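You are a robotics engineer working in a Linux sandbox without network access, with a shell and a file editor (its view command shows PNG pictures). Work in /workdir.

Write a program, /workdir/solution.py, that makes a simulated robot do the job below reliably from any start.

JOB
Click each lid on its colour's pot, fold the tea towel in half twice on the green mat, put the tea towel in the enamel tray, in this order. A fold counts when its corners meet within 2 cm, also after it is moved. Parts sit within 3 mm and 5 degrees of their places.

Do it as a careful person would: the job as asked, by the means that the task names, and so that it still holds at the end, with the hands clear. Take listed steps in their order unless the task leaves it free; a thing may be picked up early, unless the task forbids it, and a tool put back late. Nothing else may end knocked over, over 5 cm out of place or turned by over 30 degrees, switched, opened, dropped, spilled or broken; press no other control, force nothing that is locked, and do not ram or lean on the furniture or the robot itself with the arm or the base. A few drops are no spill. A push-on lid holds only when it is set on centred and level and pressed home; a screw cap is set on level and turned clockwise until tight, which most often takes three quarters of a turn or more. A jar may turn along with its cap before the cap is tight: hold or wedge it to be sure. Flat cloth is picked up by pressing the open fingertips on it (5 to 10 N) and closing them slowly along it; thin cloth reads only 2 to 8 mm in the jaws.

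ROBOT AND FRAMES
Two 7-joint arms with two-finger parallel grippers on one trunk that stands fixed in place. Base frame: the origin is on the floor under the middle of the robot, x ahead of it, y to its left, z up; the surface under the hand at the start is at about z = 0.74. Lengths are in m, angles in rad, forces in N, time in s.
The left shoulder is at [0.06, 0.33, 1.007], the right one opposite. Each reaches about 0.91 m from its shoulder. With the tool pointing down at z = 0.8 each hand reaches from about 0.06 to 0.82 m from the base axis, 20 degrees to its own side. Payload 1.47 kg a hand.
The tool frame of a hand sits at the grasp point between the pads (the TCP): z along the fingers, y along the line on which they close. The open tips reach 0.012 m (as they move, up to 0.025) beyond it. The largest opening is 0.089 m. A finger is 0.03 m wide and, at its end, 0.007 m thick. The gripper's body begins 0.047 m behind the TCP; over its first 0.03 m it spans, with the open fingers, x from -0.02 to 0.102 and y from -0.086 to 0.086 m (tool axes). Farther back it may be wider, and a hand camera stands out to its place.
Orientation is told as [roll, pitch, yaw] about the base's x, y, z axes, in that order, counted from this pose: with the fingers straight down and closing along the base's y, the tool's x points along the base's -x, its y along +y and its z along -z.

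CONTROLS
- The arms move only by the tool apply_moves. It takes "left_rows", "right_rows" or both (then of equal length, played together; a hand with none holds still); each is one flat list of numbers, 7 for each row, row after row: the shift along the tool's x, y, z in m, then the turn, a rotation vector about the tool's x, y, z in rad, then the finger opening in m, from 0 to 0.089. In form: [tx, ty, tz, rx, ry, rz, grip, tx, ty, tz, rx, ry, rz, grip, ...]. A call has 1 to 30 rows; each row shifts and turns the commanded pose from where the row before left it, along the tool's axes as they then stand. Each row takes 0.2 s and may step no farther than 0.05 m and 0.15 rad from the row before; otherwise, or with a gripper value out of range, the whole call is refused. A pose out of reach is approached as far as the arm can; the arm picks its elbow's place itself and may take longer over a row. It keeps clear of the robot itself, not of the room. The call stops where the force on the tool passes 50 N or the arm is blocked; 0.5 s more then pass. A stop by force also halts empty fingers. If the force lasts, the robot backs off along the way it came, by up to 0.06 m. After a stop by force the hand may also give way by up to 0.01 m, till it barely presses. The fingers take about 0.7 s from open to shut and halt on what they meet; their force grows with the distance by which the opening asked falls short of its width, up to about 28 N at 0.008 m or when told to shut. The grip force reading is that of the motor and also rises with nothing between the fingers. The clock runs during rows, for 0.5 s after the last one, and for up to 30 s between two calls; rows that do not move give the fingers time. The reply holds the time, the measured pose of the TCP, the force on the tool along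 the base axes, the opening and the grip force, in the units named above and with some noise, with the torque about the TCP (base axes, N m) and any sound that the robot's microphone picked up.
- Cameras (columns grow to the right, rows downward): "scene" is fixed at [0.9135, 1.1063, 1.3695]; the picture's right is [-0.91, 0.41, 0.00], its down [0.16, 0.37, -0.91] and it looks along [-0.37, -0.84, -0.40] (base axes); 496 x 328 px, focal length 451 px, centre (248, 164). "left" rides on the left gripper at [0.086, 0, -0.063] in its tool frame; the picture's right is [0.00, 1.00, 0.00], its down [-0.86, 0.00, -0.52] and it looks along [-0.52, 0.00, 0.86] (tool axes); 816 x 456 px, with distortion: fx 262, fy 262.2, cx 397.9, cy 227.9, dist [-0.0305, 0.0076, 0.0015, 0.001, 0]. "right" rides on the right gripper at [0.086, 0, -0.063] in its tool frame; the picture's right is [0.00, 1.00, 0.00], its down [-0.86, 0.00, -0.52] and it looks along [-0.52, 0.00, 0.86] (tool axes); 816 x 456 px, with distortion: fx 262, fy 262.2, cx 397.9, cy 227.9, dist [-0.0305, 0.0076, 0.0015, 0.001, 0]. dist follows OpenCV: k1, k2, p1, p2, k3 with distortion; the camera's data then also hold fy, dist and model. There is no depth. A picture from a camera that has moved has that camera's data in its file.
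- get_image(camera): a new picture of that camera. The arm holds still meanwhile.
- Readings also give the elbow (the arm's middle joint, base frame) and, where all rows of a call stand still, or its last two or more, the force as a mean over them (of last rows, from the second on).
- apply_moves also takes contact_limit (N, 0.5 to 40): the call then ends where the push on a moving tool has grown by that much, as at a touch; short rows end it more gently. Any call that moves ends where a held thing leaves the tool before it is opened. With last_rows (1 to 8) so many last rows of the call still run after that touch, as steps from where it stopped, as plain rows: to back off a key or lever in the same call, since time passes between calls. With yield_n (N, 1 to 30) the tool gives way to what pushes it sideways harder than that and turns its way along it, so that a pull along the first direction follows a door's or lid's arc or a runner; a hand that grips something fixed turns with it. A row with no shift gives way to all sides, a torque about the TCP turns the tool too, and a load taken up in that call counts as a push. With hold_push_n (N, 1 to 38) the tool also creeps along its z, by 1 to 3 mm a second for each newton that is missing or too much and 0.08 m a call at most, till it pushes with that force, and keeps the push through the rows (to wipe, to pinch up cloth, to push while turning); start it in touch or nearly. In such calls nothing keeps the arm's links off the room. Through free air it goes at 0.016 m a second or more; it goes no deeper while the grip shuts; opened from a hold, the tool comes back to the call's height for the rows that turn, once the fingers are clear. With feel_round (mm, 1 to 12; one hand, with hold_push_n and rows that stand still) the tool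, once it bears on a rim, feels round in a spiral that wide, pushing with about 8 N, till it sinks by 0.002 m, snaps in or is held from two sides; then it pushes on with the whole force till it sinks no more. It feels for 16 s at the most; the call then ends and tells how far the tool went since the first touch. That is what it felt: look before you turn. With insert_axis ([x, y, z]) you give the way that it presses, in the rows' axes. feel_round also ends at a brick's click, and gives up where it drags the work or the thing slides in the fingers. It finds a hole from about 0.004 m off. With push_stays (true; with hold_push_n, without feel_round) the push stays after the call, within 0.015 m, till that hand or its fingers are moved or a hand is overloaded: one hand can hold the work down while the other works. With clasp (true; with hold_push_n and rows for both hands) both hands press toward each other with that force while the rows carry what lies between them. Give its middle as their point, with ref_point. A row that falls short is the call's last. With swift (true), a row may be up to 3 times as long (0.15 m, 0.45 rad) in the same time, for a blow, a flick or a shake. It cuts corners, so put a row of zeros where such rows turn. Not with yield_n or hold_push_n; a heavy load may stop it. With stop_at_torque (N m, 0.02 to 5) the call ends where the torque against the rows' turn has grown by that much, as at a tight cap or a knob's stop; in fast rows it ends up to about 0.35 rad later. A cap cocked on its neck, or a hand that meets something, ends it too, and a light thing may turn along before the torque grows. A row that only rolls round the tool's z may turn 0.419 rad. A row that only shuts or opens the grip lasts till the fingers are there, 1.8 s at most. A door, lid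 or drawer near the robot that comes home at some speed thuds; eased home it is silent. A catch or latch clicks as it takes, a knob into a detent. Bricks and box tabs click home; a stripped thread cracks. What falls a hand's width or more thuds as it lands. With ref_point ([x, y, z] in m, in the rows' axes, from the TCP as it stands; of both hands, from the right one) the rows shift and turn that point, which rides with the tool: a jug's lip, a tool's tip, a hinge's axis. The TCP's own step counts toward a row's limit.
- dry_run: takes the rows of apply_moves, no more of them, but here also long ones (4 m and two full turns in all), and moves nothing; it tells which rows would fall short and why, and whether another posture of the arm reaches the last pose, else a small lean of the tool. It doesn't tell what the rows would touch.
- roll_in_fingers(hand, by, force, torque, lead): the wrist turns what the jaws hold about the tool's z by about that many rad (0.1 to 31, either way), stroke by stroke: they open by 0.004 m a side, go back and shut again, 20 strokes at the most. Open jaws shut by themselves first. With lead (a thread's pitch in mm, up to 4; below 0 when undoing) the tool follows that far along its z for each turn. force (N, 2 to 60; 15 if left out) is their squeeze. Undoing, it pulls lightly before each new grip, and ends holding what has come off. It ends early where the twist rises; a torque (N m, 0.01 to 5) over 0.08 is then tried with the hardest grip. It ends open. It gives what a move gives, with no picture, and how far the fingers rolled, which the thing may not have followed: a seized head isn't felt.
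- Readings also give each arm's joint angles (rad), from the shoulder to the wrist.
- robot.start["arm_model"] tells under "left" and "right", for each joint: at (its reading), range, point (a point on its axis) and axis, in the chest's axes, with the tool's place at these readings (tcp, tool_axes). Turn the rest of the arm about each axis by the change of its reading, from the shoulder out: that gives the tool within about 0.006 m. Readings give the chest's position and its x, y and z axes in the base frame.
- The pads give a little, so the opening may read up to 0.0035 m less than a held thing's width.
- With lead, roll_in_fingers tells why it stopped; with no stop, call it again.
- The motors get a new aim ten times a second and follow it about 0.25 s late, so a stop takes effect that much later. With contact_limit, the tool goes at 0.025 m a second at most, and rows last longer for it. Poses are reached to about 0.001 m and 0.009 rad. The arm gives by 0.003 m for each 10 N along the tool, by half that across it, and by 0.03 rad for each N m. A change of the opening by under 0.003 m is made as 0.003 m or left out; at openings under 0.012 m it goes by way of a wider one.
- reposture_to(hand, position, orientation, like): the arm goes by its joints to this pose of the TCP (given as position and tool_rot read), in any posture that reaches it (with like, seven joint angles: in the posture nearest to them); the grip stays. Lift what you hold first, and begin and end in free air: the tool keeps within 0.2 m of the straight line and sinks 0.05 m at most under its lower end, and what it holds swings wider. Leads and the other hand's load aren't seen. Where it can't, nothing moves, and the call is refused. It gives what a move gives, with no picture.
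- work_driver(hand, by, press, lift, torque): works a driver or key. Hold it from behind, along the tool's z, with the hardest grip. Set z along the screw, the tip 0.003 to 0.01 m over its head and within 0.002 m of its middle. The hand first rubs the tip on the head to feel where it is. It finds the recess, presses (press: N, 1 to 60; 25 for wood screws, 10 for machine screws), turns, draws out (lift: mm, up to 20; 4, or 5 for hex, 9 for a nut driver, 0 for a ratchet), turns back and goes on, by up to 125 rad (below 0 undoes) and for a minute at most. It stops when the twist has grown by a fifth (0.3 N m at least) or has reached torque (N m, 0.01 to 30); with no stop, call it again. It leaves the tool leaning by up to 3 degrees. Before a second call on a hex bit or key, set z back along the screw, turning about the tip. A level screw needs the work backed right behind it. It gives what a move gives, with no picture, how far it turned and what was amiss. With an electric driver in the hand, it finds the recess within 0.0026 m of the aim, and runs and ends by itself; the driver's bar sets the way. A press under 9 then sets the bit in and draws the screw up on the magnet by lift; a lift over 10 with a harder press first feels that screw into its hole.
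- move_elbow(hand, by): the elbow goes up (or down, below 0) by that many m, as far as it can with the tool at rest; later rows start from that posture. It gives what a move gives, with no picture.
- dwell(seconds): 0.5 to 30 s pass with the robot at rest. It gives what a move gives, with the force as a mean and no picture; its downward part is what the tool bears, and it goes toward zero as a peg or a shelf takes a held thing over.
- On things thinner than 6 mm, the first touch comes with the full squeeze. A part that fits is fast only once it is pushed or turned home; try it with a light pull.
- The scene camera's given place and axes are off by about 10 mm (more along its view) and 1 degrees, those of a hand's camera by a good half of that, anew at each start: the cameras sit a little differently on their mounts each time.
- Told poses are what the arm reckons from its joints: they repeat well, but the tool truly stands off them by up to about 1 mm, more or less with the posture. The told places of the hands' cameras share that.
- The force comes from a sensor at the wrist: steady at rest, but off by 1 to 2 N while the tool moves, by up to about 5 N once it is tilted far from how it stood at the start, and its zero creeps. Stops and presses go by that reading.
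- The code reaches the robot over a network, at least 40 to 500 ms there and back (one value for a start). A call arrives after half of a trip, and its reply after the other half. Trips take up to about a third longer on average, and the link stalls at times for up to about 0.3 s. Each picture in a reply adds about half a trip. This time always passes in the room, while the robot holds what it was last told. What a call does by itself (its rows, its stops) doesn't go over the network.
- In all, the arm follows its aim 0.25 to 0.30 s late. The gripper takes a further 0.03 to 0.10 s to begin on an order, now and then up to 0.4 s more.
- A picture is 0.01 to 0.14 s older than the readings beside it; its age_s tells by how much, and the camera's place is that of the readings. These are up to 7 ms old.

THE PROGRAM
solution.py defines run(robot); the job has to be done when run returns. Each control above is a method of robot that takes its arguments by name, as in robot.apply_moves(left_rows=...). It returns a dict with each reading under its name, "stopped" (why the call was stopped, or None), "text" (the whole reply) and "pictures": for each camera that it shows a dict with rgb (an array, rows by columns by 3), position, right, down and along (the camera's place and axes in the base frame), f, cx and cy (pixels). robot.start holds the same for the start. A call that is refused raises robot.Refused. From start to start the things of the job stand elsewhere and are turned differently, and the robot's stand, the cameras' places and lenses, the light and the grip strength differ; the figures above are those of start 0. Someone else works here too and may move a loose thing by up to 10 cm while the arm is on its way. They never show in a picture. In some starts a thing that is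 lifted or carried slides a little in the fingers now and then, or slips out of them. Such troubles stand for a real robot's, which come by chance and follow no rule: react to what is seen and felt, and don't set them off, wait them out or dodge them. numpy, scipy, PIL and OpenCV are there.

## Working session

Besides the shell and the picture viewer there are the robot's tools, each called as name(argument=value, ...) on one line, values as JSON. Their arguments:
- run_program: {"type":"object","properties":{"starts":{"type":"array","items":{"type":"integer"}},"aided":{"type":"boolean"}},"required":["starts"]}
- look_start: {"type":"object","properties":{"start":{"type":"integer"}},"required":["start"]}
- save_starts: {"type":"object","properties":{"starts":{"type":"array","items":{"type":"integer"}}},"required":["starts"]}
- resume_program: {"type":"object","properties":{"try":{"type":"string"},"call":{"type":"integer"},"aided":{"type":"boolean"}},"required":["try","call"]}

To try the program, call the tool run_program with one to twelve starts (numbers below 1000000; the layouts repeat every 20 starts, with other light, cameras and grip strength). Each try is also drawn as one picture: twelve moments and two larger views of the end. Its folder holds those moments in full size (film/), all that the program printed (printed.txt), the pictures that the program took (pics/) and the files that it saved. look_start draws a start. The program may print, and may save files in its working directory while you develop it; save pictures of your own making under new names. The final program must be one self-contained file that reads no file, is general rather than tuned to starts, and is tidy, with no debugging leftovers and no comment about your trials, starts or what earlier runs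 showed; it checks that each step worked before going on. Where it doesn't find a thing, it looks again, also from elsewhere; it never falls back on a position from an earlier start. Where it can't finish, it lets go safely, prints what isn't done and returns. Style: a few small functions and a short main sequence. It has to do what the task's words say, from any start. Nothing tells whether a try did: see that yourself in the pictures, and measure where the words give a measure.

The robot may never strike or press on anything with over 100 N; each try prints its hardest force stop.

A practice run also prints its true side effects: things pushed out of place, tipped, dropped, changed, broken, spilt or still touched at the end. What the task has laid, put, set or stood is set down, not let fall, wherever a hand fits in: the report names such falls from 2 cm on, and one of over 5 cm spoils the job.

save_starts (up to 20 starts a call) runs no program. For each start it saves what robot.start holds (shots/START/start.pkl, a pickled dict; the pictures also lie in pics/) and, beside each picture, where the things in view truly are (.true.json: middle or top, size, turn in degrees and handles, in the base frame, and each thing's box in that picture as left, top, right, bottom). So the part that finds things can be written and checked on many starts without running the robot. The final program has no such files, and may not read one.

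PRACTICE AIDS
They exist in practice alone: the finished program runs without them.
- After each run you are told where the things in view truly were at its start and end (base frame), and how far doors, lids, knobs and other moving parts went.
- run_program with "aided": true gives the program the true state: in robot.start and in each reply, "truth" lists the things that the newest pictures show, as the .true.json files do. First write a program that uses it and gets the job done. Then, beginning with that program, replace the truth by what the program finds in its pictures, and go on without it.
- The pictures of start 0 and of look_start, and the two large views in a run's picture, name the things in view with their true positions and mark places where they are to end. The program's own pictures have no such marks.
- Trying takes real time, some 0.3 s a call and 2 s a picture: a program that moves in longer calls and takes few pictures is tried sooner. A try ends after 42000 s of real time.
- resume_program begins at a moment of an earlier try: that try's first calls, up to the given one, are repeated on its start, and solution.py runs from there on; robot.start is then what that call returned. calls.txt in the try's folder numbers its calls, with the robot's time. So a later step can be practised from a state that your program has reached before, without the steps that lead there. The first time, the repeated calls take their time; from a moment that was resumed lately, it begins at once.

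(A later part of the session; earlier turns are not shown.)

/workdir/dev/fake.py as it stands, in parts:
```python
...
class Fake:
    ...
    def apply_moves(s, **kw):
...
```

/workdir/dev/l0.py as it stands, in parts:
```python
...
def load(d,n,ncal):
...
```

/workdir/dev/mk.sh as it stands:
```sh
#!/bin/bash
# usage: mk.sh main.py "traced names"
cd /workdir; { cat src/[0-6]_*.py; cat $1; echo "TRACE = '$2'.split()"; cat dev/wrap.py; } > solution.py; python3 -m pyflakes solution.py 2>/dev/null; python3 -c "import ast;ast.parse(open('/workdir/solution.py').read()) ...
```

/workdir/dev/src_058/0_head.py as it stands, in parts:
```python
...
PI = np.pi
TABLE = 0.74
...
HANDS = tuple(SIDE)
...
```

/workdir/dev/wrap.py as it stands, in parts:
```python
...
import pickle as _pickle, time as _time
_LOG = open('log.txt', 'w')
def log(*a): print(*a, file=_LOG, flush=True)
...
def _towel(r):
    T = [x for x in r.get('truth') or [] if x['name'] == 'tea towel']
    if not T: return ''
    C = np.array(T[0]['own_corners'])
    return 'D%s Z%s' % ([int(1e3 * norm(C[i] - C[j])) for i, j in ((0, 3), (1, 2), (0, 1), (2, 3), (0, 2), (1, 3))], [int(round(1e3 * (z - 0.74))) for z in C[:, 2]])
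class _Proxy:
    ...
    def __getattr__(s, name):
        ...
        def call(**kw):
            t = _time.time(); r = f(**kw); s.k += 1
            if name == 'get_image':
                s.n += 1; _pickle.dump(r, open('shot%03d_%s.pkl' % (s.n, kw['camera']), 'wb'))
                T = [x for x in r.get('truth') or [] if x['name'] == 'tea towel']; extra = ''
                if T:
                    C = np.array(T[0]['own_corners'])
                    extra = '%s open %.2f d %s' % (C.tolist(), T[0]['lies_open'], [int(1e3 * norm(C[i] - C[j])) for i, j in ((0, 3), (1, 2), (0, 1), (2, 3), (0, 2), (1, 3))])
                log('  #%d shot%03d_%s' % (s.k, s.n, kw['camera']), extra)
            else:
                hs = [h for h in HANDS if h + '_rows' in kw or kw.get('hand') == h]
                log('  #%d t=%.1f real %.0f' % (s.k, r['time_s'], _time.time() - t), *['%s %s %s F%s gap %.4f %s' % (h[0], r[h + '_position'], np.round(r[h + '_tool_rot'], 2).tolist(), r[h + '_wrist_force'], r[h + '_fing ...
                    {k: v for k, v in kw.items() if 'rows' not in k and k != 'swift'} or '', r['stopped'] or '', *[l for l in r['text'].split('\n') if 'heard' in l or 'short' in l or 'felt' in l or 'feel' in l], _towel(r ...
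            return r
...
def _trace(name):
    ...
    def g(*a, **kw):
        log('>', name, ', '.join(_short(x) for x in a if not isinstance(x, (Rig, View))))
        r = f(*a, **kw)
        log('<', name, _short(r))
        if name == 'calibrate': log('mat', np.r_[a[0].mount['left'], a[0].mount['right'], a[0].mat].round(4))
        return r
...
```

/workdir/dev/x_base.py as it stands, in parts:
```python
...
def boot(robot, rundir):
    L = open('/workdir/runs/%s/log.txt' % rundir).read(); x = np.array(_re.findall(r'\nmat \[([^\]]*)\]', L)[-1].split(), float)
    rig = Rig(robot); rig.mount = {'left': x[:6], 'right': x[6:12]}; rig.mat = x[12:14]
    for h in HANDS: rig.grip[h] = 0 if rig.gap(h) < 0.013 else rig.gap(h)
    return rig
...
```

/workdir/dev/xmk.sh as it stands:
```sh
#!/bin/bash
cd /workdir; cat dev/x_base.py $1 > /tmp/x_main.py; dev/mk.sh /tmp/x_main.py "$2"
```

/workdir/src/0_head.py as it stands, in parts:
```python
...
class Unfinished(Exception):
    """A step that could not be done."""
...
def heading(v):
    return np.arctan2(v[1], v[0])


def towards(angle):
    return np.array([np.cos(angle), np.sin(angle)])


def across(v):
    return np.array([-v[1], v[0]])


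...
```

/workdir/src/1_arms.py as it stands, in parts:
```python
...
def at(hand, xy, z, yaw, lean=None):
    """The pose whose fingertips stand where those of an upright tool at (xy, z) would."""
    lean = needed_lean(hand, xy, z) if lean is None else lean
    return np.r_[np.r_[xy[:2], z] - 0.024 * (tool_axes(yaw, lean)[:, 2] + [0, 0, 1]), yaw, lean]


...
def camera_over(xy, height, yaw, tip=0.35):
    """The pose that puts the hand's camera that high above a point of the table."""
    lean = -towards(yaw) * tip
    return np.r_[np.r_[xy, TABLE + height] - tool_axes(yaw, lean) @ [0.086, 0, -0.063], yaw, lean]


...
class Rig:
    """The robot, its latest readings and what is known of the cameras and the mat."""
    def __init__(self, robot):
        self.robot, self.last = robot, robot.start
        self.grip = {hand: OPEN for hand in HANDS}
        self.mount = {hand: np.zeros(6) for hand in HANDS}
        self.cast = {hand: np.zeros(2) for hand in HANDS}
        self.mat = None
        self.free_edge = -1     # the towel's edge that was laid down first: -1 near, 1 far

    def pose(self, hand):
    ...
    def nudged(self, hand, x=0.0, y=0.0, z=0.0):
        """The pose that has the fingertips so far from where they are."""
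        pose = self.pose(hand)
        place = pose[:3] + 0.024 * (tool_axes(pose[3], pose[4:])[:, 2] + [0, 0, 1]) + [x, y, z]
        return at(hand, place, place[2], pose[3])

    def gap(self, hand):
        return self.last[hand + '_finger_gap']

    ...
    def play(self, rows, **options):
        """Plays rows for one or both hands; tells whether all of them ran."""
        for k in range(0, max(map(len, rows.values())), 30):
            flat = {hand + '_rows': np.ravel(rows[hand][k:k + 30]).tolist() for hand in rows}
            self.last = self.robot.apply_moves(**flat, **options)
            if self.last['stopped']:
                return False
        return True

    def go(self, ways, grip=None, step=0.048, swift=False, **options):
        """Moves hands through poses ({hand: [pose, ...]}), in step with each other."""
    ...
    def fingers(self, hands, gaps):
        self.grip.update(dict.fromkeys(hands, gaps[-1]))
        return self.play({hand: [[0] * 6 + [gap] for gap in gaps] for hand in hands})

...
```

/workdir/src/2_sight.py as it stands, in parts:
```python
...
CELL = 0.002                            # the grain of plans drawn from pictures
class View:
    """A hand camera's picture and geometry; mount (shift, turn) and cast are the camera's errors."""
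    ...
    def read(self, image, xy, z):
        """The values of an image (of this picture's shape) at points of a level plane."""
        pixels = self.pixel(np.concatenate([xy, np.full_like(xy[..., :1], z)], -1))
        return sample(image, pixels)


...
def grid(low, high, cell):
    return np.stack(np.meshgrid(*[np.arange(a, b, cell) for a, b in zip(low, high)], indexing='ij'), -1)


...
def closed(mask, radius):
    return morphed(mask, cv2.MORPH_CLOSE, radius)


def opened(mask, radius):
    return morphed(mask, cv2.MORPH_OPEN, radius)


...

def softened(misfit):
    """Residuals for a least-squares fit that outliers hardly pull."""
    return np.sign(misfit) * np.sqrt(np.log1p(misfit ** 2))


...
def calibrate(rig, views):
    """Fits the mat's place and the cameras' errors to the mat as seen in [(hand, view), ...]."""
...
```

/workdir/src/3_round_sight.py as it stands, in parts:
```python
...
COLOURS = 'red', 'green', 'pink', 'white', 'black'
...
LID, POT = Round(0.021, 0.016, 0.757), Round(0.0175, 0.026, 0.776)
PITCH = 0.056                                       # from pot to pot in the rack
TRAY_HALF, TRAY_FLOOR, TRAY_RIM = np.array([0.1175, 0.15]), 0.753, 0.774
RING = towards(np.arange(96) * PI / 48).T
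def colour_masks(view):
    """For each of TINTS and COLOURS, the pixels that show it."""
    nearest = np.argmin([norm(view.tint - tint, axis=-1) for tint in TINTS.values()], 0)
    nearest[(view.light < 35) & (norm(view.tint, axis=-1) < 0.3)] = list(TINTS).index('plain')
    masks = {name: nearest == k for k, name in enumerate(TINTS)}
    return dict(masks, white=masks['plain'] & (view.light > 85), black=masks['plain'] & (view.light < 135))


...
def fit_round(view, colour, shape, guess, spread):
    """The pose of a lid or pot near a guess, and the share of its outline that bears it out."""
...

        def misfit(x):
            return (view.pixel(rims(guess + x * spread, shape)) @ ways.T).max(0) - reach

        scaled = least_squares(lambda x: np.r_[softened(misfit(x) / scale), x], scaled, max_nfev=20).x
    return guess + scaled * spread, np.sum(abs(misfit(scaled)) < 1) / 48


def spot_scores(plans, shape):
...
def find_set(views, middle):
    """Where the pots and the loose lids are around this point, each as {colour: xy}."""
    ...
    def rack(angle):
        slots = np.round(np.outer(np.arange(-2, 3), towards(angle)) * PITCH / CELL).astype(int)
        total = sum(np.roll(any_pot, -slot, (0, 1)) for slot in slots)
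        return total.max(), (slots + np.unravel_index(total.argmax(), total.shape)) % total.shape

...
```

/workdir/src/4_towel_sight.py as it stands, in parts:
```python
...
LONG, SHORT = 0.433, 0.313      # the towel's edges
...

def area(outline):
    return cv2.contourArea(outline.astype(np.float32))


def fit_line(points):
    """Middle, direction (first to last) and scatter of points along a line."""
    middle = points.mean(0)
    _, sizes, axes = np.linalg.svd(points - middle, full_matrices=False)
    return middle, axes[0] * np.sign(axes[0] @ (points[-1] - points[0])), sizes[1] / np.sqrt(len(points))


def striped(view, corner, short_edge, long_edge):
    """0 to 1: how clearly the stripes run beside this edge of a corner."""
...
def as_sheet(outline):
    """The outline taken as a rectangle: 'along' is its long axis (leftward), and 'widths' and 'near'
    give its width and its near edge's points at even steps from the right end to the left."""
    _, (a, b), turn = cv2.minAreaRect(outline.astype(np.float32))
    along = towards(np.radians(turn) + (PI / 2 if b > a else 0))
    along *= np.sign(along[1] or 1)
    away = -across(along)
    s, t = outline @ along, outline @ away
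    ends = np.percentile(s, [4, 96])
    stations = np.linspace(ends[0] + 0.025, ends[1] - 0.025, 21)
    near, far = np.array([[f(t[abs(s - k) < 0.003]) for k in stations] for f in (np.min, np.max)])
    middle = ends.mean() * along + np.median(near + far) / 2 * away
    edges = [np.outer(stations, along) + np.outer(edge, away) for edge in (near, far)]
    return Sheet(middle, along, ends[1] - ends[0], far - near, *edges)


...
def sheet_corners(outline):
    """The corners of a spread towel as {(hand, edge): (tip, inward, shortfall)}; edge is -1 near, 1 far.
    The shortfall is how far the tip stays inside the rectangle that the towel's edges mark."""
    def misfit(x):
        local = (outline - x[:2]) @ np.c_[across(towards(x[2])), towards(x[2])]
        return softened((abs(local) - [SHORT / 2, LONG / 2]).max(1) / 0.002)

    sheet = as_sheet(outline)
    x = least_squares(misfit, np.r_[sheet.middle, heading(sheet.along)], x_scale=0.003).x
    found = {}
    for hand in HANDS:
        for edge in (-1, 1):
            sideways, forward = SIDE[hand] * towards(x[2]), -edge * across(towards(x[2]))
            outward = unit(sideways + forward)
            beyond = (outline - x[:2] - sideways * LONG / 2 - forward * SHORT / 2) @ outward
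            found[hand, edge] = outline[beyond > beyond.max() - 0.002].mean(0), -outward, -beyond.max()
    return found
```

View /workdir/dev/v.png

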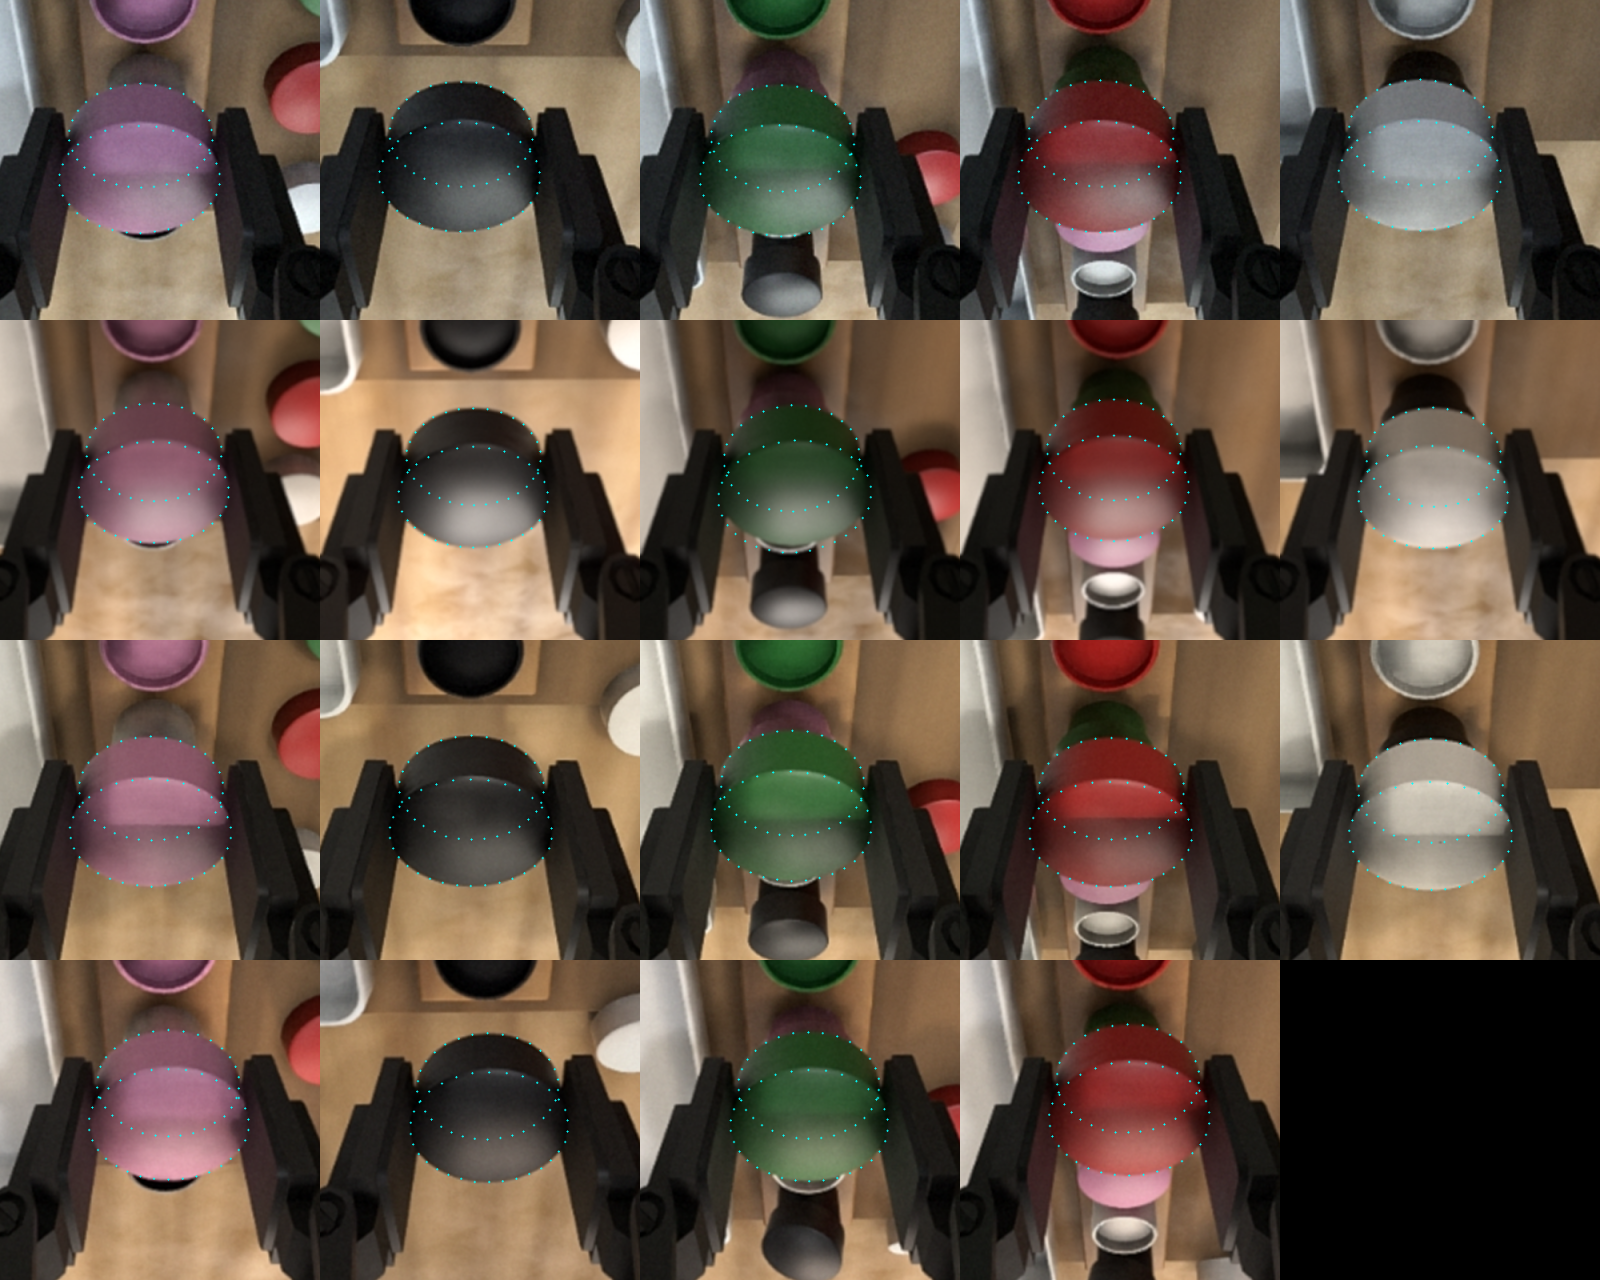

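```bash
cd /workdir; cat >> src/3_round_sight.py <<'E'


def fit_rectangle(outline, half, guess):
    """[x, y, heading of its first axis] of the rectangle of this half size that an outline follows best."""
    def misfit(x):
        local = (outline - x[:2]) @ np.c_[towards(x[2]), across(towards(x[2]))]
        return softened((abs(local) - half).max(1) / 0.002)

    return least_squares(misfit, guess, x_scale=0.003).x


def find_tray(view):
    """The middle of the tray and the direction of its length (leftward), or None."""
    cells = grid(view.place[:2] - 0.35, view.place[:2] + 0.35, CELL)
    white = opened(closed(view.read(colour_masks(view)['white'], cells, TRAY_RIM) > 0.5, 2), 8)
    for patch in cv2.findContours(white.astype(np.uint8), cv2.RETR_EXTERNAL, cv2.CHAIN_APPROX_NONE)[0]:
        outline = cells[patch[:, 0, 1], patch[:, 0, 0]]
        if abs(area(outline) / (4 * TRAY_HALF.prod()) - 1) < 0.15:
            x = fit_rectangle(outline, TRAY_HALF, np.r_[outline.mean(0), heading(long_axis(outline))])
            return x[:2], towards(x[2])
    return None
E
python3 - <<'E'
p='/workdir/src/3_round_sight.py'; s=open(p).read()
s=s.replace("np.array([0.1175, 0.15])","np.array([0.15, 0.1175])")
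open(p,'w').write(s)
p='/workdir/src/4_towel_sight.py'; s=open(p).read()
s=s.replace('''def area(outline):
    return cv2.contourArea(outline.astype(np.float32))


''','')
s=s.replace('''    _, (a, b), turn = cv2.minAreaRect(outline.astype(np.float32))
    along = towards(np.radians(turn) + (PI / 2 if b > a else 0))
    along *= np.sign(along[1] or 1)
''','''    along = long_axis(outline)
''')
s=s.replace('''    def misfit(x):
        local = (outline - x[:2]) @ np.c_[across(towards(x[2])), towards(x[2])]
        return softened((abs(local) - [SHORT / 2, LONG / 2]).max(1) / 0.002)

    sheet = as_sheet(outline)
    x = least_squares(misfit, np.r_[sheet.middle, heading(sheet.along)], x_scale=0.003).x
''','''    sheet = as_sheet(outline)
    x = fit_rectangle(outline, [LONG / 2, SHORT / 2], np.r_[sheet.middle, heading(sheet.along)])
''')
open(p,'w').write(s)
p='/workdir/src/2_sight.py'; s=open(p).read()
s=s.replace('''def softened(misfit):''','''def area(outline):
    return cv2.contourArea(outline.astype(np.float32))


def long_axis(outline):
    """The direction (leftward) of the longer side of the least rectangle round an outline."""
    _, (a, b), turn = cv2.minAreaRect(outline.astype(np.float32))
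    along = towards(np.radians(turn) + (PI / 2 if b > a else 0))
    return along * np.sign(along[1] or 1)


def softened(misfit):''')
open(p,'w').write(s)
p='/workdir/src/1_arms.py'; s=open(p).read()
s=s.replace('''            self.last = self.robot.apply_moves(**flat, **options)
''','''            self.last = self.robot.apply_moves(**flat, **options)
            self.snaps += 'snap' in self.last['text'].partition('heard:')[2]
''')
s=s.replace('''        self.mat = None
''','''        self.mat = None
        self.snaps = 0          # how many the microphone has picked up
''')
open(p,'w').write(s)
E
cat > src/5_lids.py <<'E'
# ---------------------------------------------------------------- first look, and the lids

LID_YAW = 1.5 * PI      # the camera then looks along the table, away from the light
UNDER_TCP = 0.0172      # how far below the TCP the middle of a held lid is
SEATED = 0.789          # the middle of a lid that sits on its pot


def survey(rig):
    """Finds the mat and calibrates both hand cameras on it."""
    views = [(hand, View(rig.robot.start['pictures'][hand], np.zeros(6), 0)) for hand in HANDS]

    def look(left, right):
        rig.go({'left': [left], 'right': [right]}, swift=True)
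        views.extend((hand, rig.view(hand)) for hand in HANDS)

    look(at('left', (0.4, 0.33), 1.1, PI, np.array([0.2, 0])), at('right', (0.45, -0.22), 1.15, -PI, np.array([0.35, 0])))
    calibrate(rig, views)
    look(at('left', rig.mat + [-0.18, 0.39], 0.95, PI / 2), camera_over(rig.mat + [-0.1, -0.05], 0.47, -PI / 2))
    look(camera_over(rig.mat + [-0.03, 0.28], 0.45, PI), camera_over(rig.mat + [-0.05, -0.12], 0.45, -PI))
    look(at('left', rig.mat + [-0.18, 0.57], 0.95, 1.5 * PI), camera_over(rig.mat + [-0.1, -0.1], 0.4, -1.5 * PI))
    calibrate(rig, views)


def look_down(rig, xy, height, yaw=LID_YAW, tip=0.45):
    """The left camera's view from that high above a point."""
    clear = rig.nudged('left', z=max(0, 0.85 - rig.pose('left')[2]))
    rig.go({'left': [clear, camera_over(xy, height, yaw, tip)]}, swift=True)
    return rig.view('left')


def look_for_set(rig, wanted):
    """The pots and the loose lids; looks from elsewhere too while a wanted lid isn't found."""
    for shift in ((-0.15, 0.49), (-0.1, 0.42), (-0.05, 0.58), (0.05, 0.4)):
        middle = rig.mat + shift
        pots, lids = find_set([look_down(rig, middle + [0, y], 0.36) for y in (0.1, -0.05)], middle)
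        if pots and all(colour in lids for colour in wanted):
            break
    if not pots:
        raise Unfinished('the pots are not in sight')
    return pots, lids


def look_closely(rig, colour, shape, xy, yaw=LID_YAW):
    """The exact place of a lid or pot, seen from straight above; None if it is no longer there."""
    view = look_down(rig, xy, shape.z + 0.17 - TABLE, yaw, 0.25)
    pose, share = fit_round(view, colour, shape, np.r_[xy, shape.z, 0, 0], np.array([0.02, 0.02, 0.005, 0, 0]))
    return pose[:2] if share > 0.6 else None


def true_up(rig, pots):
    """Corrects the left camera's place by seeing one pot from opposite sides."""
    for colour in ('pink', 'red', 'green'):
        turned, usual = [look_closely(rig, colour, POT, pots[colour], yaw) for yaw in (LID_YAW - PI, LID_YAW)]
        if turned is not None and usual is not None:
            rig.mount['left'][:3] += rig.view('left').told_axes.T @ np.r_[turned - usual, 0] / 2
            return


def roomy_yaw(xy, lids, pots):
    """The yaw at which the open fingers round this lid keep clear of the other lids and the rack."""
    finger = grid((-0.015, 0.028), (0.016, 0.037), 0.005).reshape(-1, 2)

    def rating(yaw):
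        points = xy + np.r_[finger, -finger] @ [towards(yaw), across(towards(yaw))]
        room = [norm(points - place, axis=1).min() - radius
                for places, radius in ((lids, LID.radius), (pots, 0.036)) for place in places]
        return min(*room, 0.007) - 0.001 * abs(yaw - LID_YAW)

    return max(LID_YAW + np.arange(-12, 4) * 0.2, key=rating)


def touch_down(rig, xy, z, force):
    """Lowers the left hand toward z until it meets something; gives the height that it reached."""
    rig.go({'left': [at('left', xy, z, rig.pose('left')[3])]}, step=0.003, contact_limit=force)
    return rig.pose('left')[2]


def holds_lid(rig):
    return rig.grip['left'] < 2 * LID.radius and abs(rig.gap('left') - 0.043) < 0.005


def pick_lid(rig, colour, xy, yaw):
    """Picks up a lid; gives how far it sits from the TCP toward the yaw, or None unless it is held level."""
    rig.go({'left': [at('left', xy, z, yaw) for z in (0.83, 0.797)]}, grip=0.056)
    if touch_down(rig, xy, TABLE + 0.018, 3) > 0.778:
        return None
    rig.go({'left': [at('left', xy, rig.pose('left')[2] + 0.0025, yaw)]})
    rig.fingers(['left'], [0.048, 0.03])
    offset = (xy - rig.pose('left')[:2]) @ towards(yaw)
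    rig.go({'left': [at('left', xy, 0.81, yaw)]}, step=0.02)
    guess = np.r_[rig.pose('left')[:3] - [0, 0, UNDER_TCP], 0, 0]
    pose, share = fit_round(rig.view('left'), colour, LID, guess, np.array([0.004, 0.004, 0.003, 0.3, 0.3]))
    level = share > 0.25 and norm(pose[3:]) < 0.1 and norm((pose - guess)[:3]) < 0.007
    return offset if holds_lid(rig) and level and rig.gap('left') < 0.0434 else None


def carry_lid(rig, xy, yaw, pots):
    """Carries the lid there, no higher than the pots on its way require."""
    start = rig.pose('left')
    path = np.linspace(start, at('left', xy, 0.8, yaw), int(norm(start[:2] - xy) / 0.025) + 2)
    path[:, 2] = [0.828 if min(norm(pose[:2] - pot) for pot in pots) < 0.075 else 0.81 for pose in path]
    return rig.go({'left': list(path)}) and holds_lid(rig)


def release_lid(rig):
    rig.fingers(['left'], [0.056])
    rig.go({'left': [rig.nudged('left', z=0.03)]}, step=0.02)


def set_lid_down(rig, xy, pots):
    """Sets the lid down flat, to be picked up anew."""
    if carry_lid(rig, xy, LID_YAW, pots):
        touch_down(rig, xy, TABLE + 0.02, 6)
    release_lid(rig)


def seat_lid(rig, xy):
    """Lowers the lid on to its pot, feeling round if it meets the rim; tells whether it sits."""
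    rig.go({'left': [at('left', xy, 0.819, rig.pose('left')[3])]})
    if touch_down(rig, xy, SEATED + UNDER_TCP - 0.005, 4) > SEATED + UNDER_TCP + 0.003:
        rig.play({'left': [[0] * 6 + [rig.grip['left']]] * 3}, hold_push_n=10, feel_round=4)
    return abs(rig.pose('left')[2] - SEATED - UNDER_TCP) < 0.0035


def press_lid(rig, xy, snaps):
    """Presses on the lid with the fingertips until it clicks; tells whether it did."""
    for force in (20, 38):
        if rig.snaps == snaps:
            rig.fingers(['left'], [0.02])
            rig.go({'left': [at('left', xy, SEATED + 0.038, rig.pose('left')[3])]})
            rig.play({'left': [[0] * 6 + [0.02]] * 8}, hold_push_n=force)
    return rig.snaps > snaps


def fit_lid(rig, colour, pots, lids, flat_places):
    """One go at clicking a lid on its pot; pots and lids are kept up to date. Tells whether it clicked."""
    pot = look_closely(rig, colour, POT, pots[colour])
    lid = None if pot is None else look_closely(rig, colour, LID, lids[colour])
    if lid is None:
        return False
    others = [place for other, place in lids.items() if other != colour]
    offset = pick_lid(rig, colour, lid, roomy_yaw(lid, others, pots.values()))
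    if offset is not None:
        flat_places.append(lid)
        yaw = LID_YAW + heading(long_axis(np.array(list(pots.values())))) - PI / 2
        aim, snaps = pot - offset * towards(yaw), rig.snaps
        if carry_lid(rig, aim, yaw, pots.values()) and seat_lid(rig, aim):
            release_lid(rig)
            return press_lid(rig, pot, snaps)
    if holds_lid(rig):
        free = [place for place in flat_places if all(norm(place - other) > 0.055 for other in others)]
        set_lid_down(rig, min(free, key=lambda place: norm(place - rig.pose('left')[:2])), pots.values())
    else:
        release_lid(rig)
    return False


def click_lids(rig):
    """Clicks each lid on its pot, the ones near the middle of the rack first."""
    due, flat_places = set(COLOURS), [rig.mat + [-0.17, 0.26], rig.mat + [-0.05, 0.26]]
    pots, lids = look_for_set(rig, due)
    true_up(rig, pots)
    for _ in range(20):
        middle = np.mean(list(pots.values()), 0)
        colour = min(due & set(lids), key=lambda name: norm(lids[name] - middle), default=None)
        if colour and fit_lid(rig, colour, pots, lids, flat_places):
            due.remove(colour)
            del lids[colour]
        else:
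            pots, lids = look_for_set(rig, due)
        if not due:
            return
    raise Unfinished('not clicked on: the ' + ', '.join(sorted(due)) + ' lid')
E
cat > dev/m_lids.py <<'E'
def run(robot):
    rig = Rig(robot)
    survey(rig)
    click_lids(rig)
    pots, lids = look_for_set(rig, [])
    log('TRAY', find_tray(look_down(rig, rig.mat + [0.05, 0.49], 0.36)))
E
cat dev/fake.py
```

```text
"""A kinematic stand-in for the robot, to catch slips in the code before a real run."""
import sys, pickle, glob, numpy as np, os
from scipy.spatial.transform import Rotation as Rot
class Refused(Exception): pass
class Fake:
    Refused = Refused
    def __init__(s, shot):
        s.start = pickle.load(open('/workdir/shots/17/start.pkl', 'rb')); s.shot = pickle.load(open(shot, 'rb')); s.start['truth'] = s.shot['truth']
        s.state = dict(s.start); s.t = 0
    def get_image(s, camera):
        return dict(s.shot, pictures={camera: list(s.shot['pictures'].values())[0]})
    def dry_run(s, **kw): return dict(text='every row is in reach')
    def dwell(s, seconds): return s.apply_moves()
    def apply_moves(s, **kw):
        F = np.diag([-1.0, 1, -1]); st = dict(s.state)
        n = {len(kw[k]) for k in kw if k.endswith('_rows') and k != 'last_rows'}; assert len(n) <= 1
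        for h in ('left', 'right'):
            rows = np.reshape(kw.get(h + '_rows', []), (-1, 7)); assert len(rows) <= 30
            p = np.array(st[h + '_position']); R = Rot.from_euler('xyz', st[h + '_tool_rot']).as_matrix() @ F; q = list(st[h + '_joint angles'])
            for r in rows:
                k = 3 if kw.get('swift') else 1
                assert np.linalg.norm(r[:3]) <= 0.05 * k and np.linalg.norm(r[3:6]) <= 0.15 * k and 0 <= r[6] <= 0.089, r
                side = 1 if h == 'left' else -1; a = np.arctan2(p[1] - 0.33 * side, p[0] - 0.06)
                p = p + R @ r[:3]; R = R @ Rot.from_rotvec(r[3:6]).as_matrix(); q[6] += side * (-r[5] - np.arctan2(p[1] - 0.33 * side, p[0] - 0.06) + a)
                st[h + '_finger_gap'] = max(r[6], float(os.environ.get("GAP", 0.004)))
            if abs(q[6]) > 3.05: print('WRIST', h, q[6])
            s.t += 0.2 * len(rows)
            st[h + '_position'] = p.round(4).tolist(); st[h + '_tool_rot'] = Rot.from_matrix(R @ F).as_euler('xyz').tolist(); st[h + '_joint angles'] = q; st[h + '_mean force'] = [0, 0, 0]
        st.update(stopped=None, text='', time_s=s.t); s.state = st
        return st
os.makedirs('/tmp/fake', exist_ok=True); os.chdir('/tmp/fake')
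import runpy
runpy.run_path('/workdir/solution.py')['run'](Fake(sys.argv[1] if len(sys.argv) > 1 else '/workdir/runs/053_start17/shot001_right.pkl'))
print('fake run ended')
```

```bash
cd /workdir; python3 - <<'E'
p='dev/wrap.py'; s=open(p).read()
s=s.replace("""                log('  #%d shot%03d_%s' % (s.k, s.n, kw['camera']), extra)""","""                if LIDLOG[0]: extra = ' '.join('%s t%d' % (x['centre'], x['tilt']) for x in sorted(r.get('truth') or [], key=lambda x: x.get('centre', [0, 0])[1]) if x['name'] in ('pot lid', 'finger paint set'))
                log('  #%d shot%03d_%s' % (s.k, s.n, kw['camera']), extra)""")
s=s.replace("_LOG = open('log.txt', 'w')","_LOG = open('log.txt', 'w'); LIDLOG = [False]")
s=s.replace("or 'feel' in l], _towel(r))","or 'feel' in l], '' if LIDLOG[0] else _towel(r))")
s=s.replace("if name == 'calibrate': log(","if name == 'true_up': log('mount', a[0].mount['left'].round(4))\n        if name == 'calibrate': log('cast', a[0].cast); log(")
open(p,'w').write(s)
p='dev/x_base.py'; s=open(p).read()
s=s.replace("    for h in HANDS: rig.grip[h]","    m = _re.findall(r\"\\ncast .*?\\[(.*?)\\].*?\\[(.*?)\\]\", L)\n    rig.cast = dict(zip(HANDS, [np.array(c.split(','), float) for c in m[-1]])) if m else {'left': np.array([0.04, -0.02]), 'right': np.array([0.0, 0.0])}\n    for h in HANDS: rig.grip[h]")
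open(p,'w').write(s)
E
sed -i 's/^    rig = Rig(robot)$/    rig = Rig(robot); LIDLOG[0] = True/' dev/m_lids.py
cat > /tmp/mock.py <<'E'
def calibrate(rig, views): rig.mat = np.array([0.45, -0.22])
def find_set(views, middle): return {c: np.array([0.335, 0.27 + 0.056 * (k - 2)]) for k, c in enumerate(COLOURS)}, {c: np.array([0.257, 0.27 + 0.0615 * (k - 2)]) for k, c in enumerate(COLOURS)}
_k = [0]
def fit_round(view, colour, shape, guess, spread): _k[0] += 1; return guess + [0, 0, 0, 0.3 * (_k[0] % 4 == 0), 0], 1
def holds_lid(rig): return True
E
cat /tmp/mock.py dev/m_lids.py > /tmp/mm.py; dev/mk.sh /tmp/mm.py "calibrate true_up look_closely pick_lid seat_lid press_lid set_lid_down look_for_set roomy_yaw"; GAP=0.0424 python3 dev/fake.py; sed -n 1,75p /tmp/fake/log.txt | cut -c1-170; tail -2 /tmp/fake/log.txt | cut -c1-150
cat > dev/l7.py <<'E'
exec(open('/workdir/dev/l0.py').read())
for d,n,nc,idx in [('017_start%d'%s,8,8,(4,6,8)) for s in (0,1,7,9,14,17)]:
    rig,V,mat,L,P=load(d,n,nc)
    print(d,[None if r is None else np.r_[(r[0]-mat[:2]-[0.05,0.49])*1e3,r[1]] for r in [find_tray(V[i][1]) for i in idx]])
E
python3 dev/l7.py
```

```text
fake run ended
  #1 t=3.6 real 0 l [0.3952, 0.33, 1.0995] [0.0, 0.2, -3.14] F[0.0, 0.0, 0.0] gap 0.0890 0.0 r [0.4418, -0.22, 1.1485] [-0.0, 0.35, 3.14] F[0.0, 0.0, 0.0] gap 0.0890 0.0 
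  #2 shot001_left [0.247, 0.117, 0.757] t0 [0.257, 0.208, 0.757] t0 [0.257, 0.27, 0.757] t0 [0.335, 0.27, 0.769] t0 [0.257, 0.332, 0.757] t0 [0.261, 0.44, 0.754] t19
  #3 shot002_right [0.247, 0.117, 0.757] t0 [0.257, 0.208, 0.757] t0 [0.257, 0.27, 0.757] t0 [0.335, 0.27, 0.769] t0 [0.257, 0.332, 0.757] t0 [0.261, 0.44, 0.754] t19
> calibrate ((left, View), (right, View), (left, View), (right, View))
< calibrate None
cast {'left': array([0., 0.]), 'right': array([0., 0.])}
mat [ 0.    0.    0.    0.    0.    0.    0.    0.    0.    0.    0.    0.
  0.45 -0.22]
  #4 t=5.6 real 0 l [0.27, 0.17, 0.95] [0.0, 0.0, 1.57] F[0.0, 0.0, 0.0] gap 0.0890 0.0 r [0.35, -0.3292, 1.1213] [0.0, 0.35, -1.57] F[0.0, 0.0, 0.0] gap 0.0890 0.0   
  #5 shot003_left [0.247, 0.117, 0.757] t0 [0.257, 0.208, 0.757] t0 [0.257, 0.27, 0.757] t0 [0.335, 0.27, 0.769] t0 [0.257, 0.332, 0.757] t0 [0.261, 0.44, 0.754] t19
  #6 shot004_right [0.247, 0.117, 0.757] t0 [0.257, 0.208, 0.757] t0 [0.257, 0.27, 0.757] t0 [0.335, 0.27, 0.769] t0 [0.257, 0.332, 0.757] t0 [0.261, 0.44, 0.754] t19
  #7 t=7.6 real 0 l [0.3608, 0.06, 1.1013] [0.0, 0.35, 3.14] F[0.0, 0.0, 0.0] gap 0.0890 0.0 r [0.3408, -0.34, 1.1013] [0.0, 0.35, -3.14] F[0.0, 0.0, 0.0] gap 0.0890 0.0 
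  #8 shot005_left [0.247, 0.117, 0.757] t0 [0.257, 0.208, 0.757] t0 [0.257, 0.27, 0.757] t0 [0.335, 0.27, 0.769] t0 [0.257, 0.332, 0.757] t0 [0.261, 0.44, 0.754] t19
  #9 shot006_right [0.247, 0.117, 0.757] t0 [0.257, 0.208, 0.757] t0 [0.257, 0.27, 0.757] t0 [0.335, 0.27, 0.769] t0 [0.257, 0.332, 0.757] t0 [0.261, 0.44, 0.754] t19
  #10 t=9.6 real 0 l [0.27, 0.35, 0.95] [0.0, 0.0, -1.57] F[0.0, 0.0, 0.0] gap 0.0890 0.0 r [0.35, -0.2608, 1.0513] [0.0, 0.35, 1.57] F[0.0, 0.0, 0.0] gap 0.0890 0.0   
  #11 shot007_left [0.247, 0.117, 0.757] t0 [0.257, 0.208, 0.757] t0 [0.257, 0.27, 0.757] t0 [0.335, 0.27, 0.769] t0 [0.257, 0.332, 0.757] t0 [0.261, 0.44, 0.754] t19
  #12 shot008_right [0.247, 0.117, 0.757] t0 [0.257, 0.208, 0.757] t0 [0.257, 0.27, 0.757] t0 [0.335, 0.27, 0.769] t0 [0.257, 0.332, 0.757] t0 [0.261, 0.44, 0.754] t19
> calibrate ((left, View), (right, View), (left, View), (right, View), (left, View), (right, View), (left, View), (right, View))
< calibrate None
cast {'left': array([0., 0.]), 'right': array([0., 0.])}
mat [ 0.    0.    0.    0.    0.    0.    0.    0.    0.    0.    0.    0.
  0.45 -0.22]
> look_for_set {'white', 'green', 'pink', 'red', 'black'}
  #13 t=10.2 real 0 l [0.3, 0.32, 1.0059] [-0.0, 0.45, -1.57] F[0.0, 0.0, 0.0] gap 0.0890 0.0   
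  #14 shot009_left [0.247, 0.117, 0.757] t0 [0.257, 0.208, 0.757] t0 [0.257, 0.27, 0.757] t0 [0.335, 0.27, 0.769] t0 [0.257, 0.332, 0.757] t0 [0.261, 0.44, 0.754] t19
  #15 t=11.0 real 0 l [0.3, 0.17, 1.0059] [0.0, 0.45, -1.57] F[0.0, 0.0, 0.0] gap 0.0890 0.0   
  #16 shot010_left [0.247, 0.117, 0.757] t0 [0.257, 0.208, 0.757] t0 [0.257, 0.27, 0.757] t0 [0.335, 0.27, 0.769] t0 [0.257, 0.332, 0.757] t0 [0.261, 0.44, 0.754] t19
< look_for_set ({red: [0.335, 0.158], green: [0.335, 0.214], pink: [0.335, 0.27], white: [0.335, 0.326], black: [0.335, 0.382]}, {red: [0.257, 0.147], green: [0.257, 0.20
> true_up {red: [0.335, 0.158], green: [0.335, 0.214], pink: [0.335, 0.27], white: [0.335, 0.326], black: [0.335, 0.382]}
> look_closely pink, (0.0175, 0.0260, 0.7760), [0.335, 0.27], 1.5708
  #17 t=13.2 real 0 l [0.335, 0.3377, 0.8637] [-0.0, 0.25, 1.57] F[0.0, 0.0, 0.0] gap 0.0890 0.0   
  #18 shot011_left [0.247, 0.117, 0.757] t0 [0.257, 0.208, 0.757] t0 [0.257, 0.27, 0.757] t0 [0.335, 0.27, 0.769] t0 [0.257, 0.332, 0.757] t0 [0.261, 0.44, 0.754] t19
< look_closely [0.335, 0.27]
> look_closely pink, (0.0175, 0.0260, 0.7760), [0.335, 0.27], 4.7124
  #19 t=15.2 real 0 l [0.335, 0.2023, 0.8637] [0.0, 0.25, -1.57] F[0.0, 0.0, 0.0] gap 0.0890 0.0   
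  #20 shot012_left [0.247, 0.117, 0.757] t0 [0.257, 0.208, 0.757] t0 [0.257, 0.27, 0.757] t0 [0.335, 0.27, 0.769] t0 [0.257, 0.332, 0.757] t0 [0.261, 0.44, 0.754] t19
< look_closely [0.335, 0.27]
  #21 shot013_left [0.247, 0.117, 0.757] t0 [0.257, 0.208, 0.757] t0 [0.257, 0.27, 0.757] t0 [0.335, 0.27, 0.769] t0 [0.257, 0.332, 0.757] t0 [0.261, 0.44, 0.754] t19
< true_up None
mount [0. 0. 0. 0. 0. 0.]
> look_closely pink, (0.0175, 0.0260, 0.7760), [0.335, 0.27]
  #22 t=15.6 real 0 l [0.335, 0.2023, 0.8637] [0.0, 0.25, -1.57] F[0.0, 0.0, 0.0] gap 0.0890 0.0   
  #23 shot014_left [0.247, 0.117, 0.757] t0 [0.257, 0.208, 0.757] t0 [0.257, 0.27, 0.757] t0 [0.335, 0.27, 0.769] t0 [0.257, 0.332, 0.757] t0 [0.261, 0.44, 0.754] t19
< look_closely [0.335, 0.27]
> look_closely pink, (0.0210, 0.0160, 0.7570), [0.257, 0.27]
  #24 t=16.0 real 0 l [0.257, 0.2023, 0.8447] [0.0, 0.25, -1.57] F[0.0, 0.0, 0.0] gap 0.0890 0.0   
  #25 shot015_left [0.247, 0.117, 0.757] t0 [0.257, 0.208, 0.757] t0 [0.257, 0.27, 0.757] t0 [0.335, 0.27, 0.769] t0 [0.257, 0.332, 0.757] t0 [0.261, 0.44, 0.754] t19
< look_closely [0.257, 0.27]
> roomy_yaw [0.257, 0.27], ([0.257, 0.147], [0.257, 0.2085], [0.257, 0.3315], [0.257, 0.393]), dict_values([array([0.335, 0.158]), array([0.335, 0.214]), array([0.335, 0.
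< roomy_yaw 4.7124
> pick_lid pink, [0.257, 0.27], 4.7124
  #26 t=16.6 real 0 l [0.257, 0.27, 0.797] [0.0, 0.0, -1.57] F[0.0, 0.0, 0.0] gap 0.0560 0.0   
  #27 t=19.4 real 0 l [0.257, 0.27, 0.758] [0.0, 0.0, -1.57] F[0.0, 0.0, 0.0] gap 0.0560 0.0 {'contact_limit': 3}  
  #28 t=19.6 real 0 l [0.257, 0.27, 0.7605] [0.0, 0.0, -1.57] F[0.0, 0.0, 0.0] gap 0.0560 0.0   
  #29 t=20.0 real 0 l [0.257, 0.27, 0.7605] [0.0, 0.0, -1.57] F[0.0, 0.0, 0.0] gap 0.0424 0.0   
  #30 t=20.6 real 0 l [0.257, 0.27, 0.81] [0.0, 0.0, -1.57] F[0.0, 0.0, 0.0] gap 0.0424 0.0   
  #31 shot016_left [0.247, 0.117, 0.757] t0 [0.257, 0.208, 0.757] t0 [0.257, 0.27, 0.757] t0 [0.335, 0.27, 0.769] t0 [0.257, 0.332, 0.757] t0 [0.261, 0.44, 0.754] t19
< pick_lid 0.0000
  #32 t=21.6 real 0 l [0.335, 0.27, 0.828] [0.0, 0.0, -1.57] F[0.0, 0.0, 0.0] gap 0.0424 0.0   
> seat_lid [0.335, 0.27]
  #33 t=21.8 real 0 l [0.335, 0.27, 0.819] [0.0, 0.0, -1.57] F[0.0, 0.0, 0.0] gap 0.0424 0.0   
  #34 t=23.0 real 0 l [0.335, 0.27, 0.8012] [0.0, 0.0, -1.57] F[0.0, 0.0, 0.0] gap 0.0424 0.0 {'contact_limit': 4}  
< seat_lid False
> set_lid_down [0.257, 0.27], dict_values([array([0.335, 0.158]), array([0.335, 0.214]), array([0.335, 0.27 ]), array([0.335, 0.326]), array([0.335, 0.382])])
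  #35 t=24.0 real 0 l [0.257, 0.27, 0.81] [0.0, 0.0, -1.57] F[0.0, 0.0, 0.0] gap 0.0424 0.0   
  #36 t=27.4 real 0 l [0.257, 0.27, 0.76] [0.0, 0.0, -1.57] F[0.0, 0.0, 0.0] gap 0.0424 0.0 {'contact_limit': 6}  
  #37 t=27.6 real 0 l [0.257, 0.27, 0.76] [0.0, 0.0, -1.57] F[0.0, 0.0, 0.0] gap 0.0560 0.0   
  #38 t=28.0 real 0 l [0.257, 0.27, 0.79] [0.0, 0.0, -1.57] F[0.0, 0.0, 0.0] gap 0.0560 0.0   
< set_lid_down None
> look_for_set {'white', 'green', 'pink', 'red', 'black'}
  #39 t=28.6 real 0 l [0.3, 0.32, 1.0059] [-0.0, 0.45, -1.57] F[0.0, 0.0, 0.0] gap 0.0560 0.0   
  #40 shot017_left [0.247, 0.117, 0.757] t0 [0.257, 0.208, 0.757] t0 [0.257, 0.27, 0.757] t0 [0.335, 0.27, 0.769] t0 [0.257, 0.332, 0.757] t0 [0.261, 0.44, 0.754] t19
  #41 t=29.4 real 0 l [0.3, 0.17, 1.0059] [0.0, 0.45, -1.57] F[0.0, 0.0, 0.0] gap 0.0560 0.0   
  #42 shot018_left [0.247, 0.117, 0.757] t0 [0.257, 0.208, 0.757] t0 [0.257, 0.27, 0.757] t0 [0.335, 0.27, 0.769] t0 [0.257, 0.332, 0.757] t0 [0.261, 0.44, 0.754] t19
< look_for_set ({red: [0.335, 0.158], green: [0.335, 0.214], pink: [0.335, 0.27], white: [0.335, 0.326], black: [0.335, 0.382]}, {red: [0.257, 0.147], green: [0.257, 0.20
< look_for_set ({red: [0.335, 0.158], green: [0.335, 0.214], pink: [0.335, 0.27], white: [0.335, 0.326], black: [0.335, 0.382]}, {red: [0.257, 0.147],
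UNFINISHED not clicked on: the black, green, pink, red, white lid
017_start0 [array([-3.62, -1.66, -0.  ,  1.  ]), array([-4.65,  1.07, -0.01,  1.  ]), array([-2.81, -2.06, -0.01,  1.  ])]
017_start1 [array([-3.83, -0.76, -0.  ,  1.  ]), array([-6.34,  2.95, -0.  ,  1.  ]), array([-2.09, -2.24, -0.01,  1.  ])]
017_start7 [array([-2.65, -0.92,  0.01,  1.  ]), array([-0.12,  1.36,  0.  ,  1.  ]), array([ 1.01, -1.01, -0.  ,  1.  ])]
017_start9 [array([-4.61, -2.16,  0.  ,  1.  ]), array([-4.46,  0.25, -0.01,  1.  ]), array([-0.47, -2.92, -0.  ,  1.  ])]
017_start14 [array([-4.3 , -2.05,  0.01,  1.  ]), array([-3.39,  4.59,  0.  ,  1.  ]), array([-0.09, -0.84, -0.  ,  1.  ])]
017_start17 [array([-1.88,  1.42,  0.  ,  1.  ]), array([-4.2 , -0.04, -0.01,  1.  ]), array([-2.64,  0.22, -0.  ,  1.  ])]
```

```bash
cd /workdir; python3 - <<'E'
p='src/5_lids.py'; s=open(p).read()
s=s.replace("if carry_lid(rig, aim, yaw, pots.values()) and seat_lid(rig, aim):","if carry_lid(rig, aim, yaw, pots.values()) and (seat_lid(rig, aim) or rig.snaps > snaps):")
s=s.replace('"""One go at clicking a lid on its pot; pots and lids are kept up to date. Tells whether it clicked."""','"""One go at clicking a lid on its pot; one that isn\'t held level is set down flat instead."""')
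open(p,'w').write(s)
E
dev/mk.sh dev/m_lids.py "calibrate true_up look_closely fit_round pick_lid seat_lid press_lid set_lid_down look_for_set roomy_yaw"; rm -rf dev/lock/*; wc -l solution.py
```

```text
1040 solution.py
```

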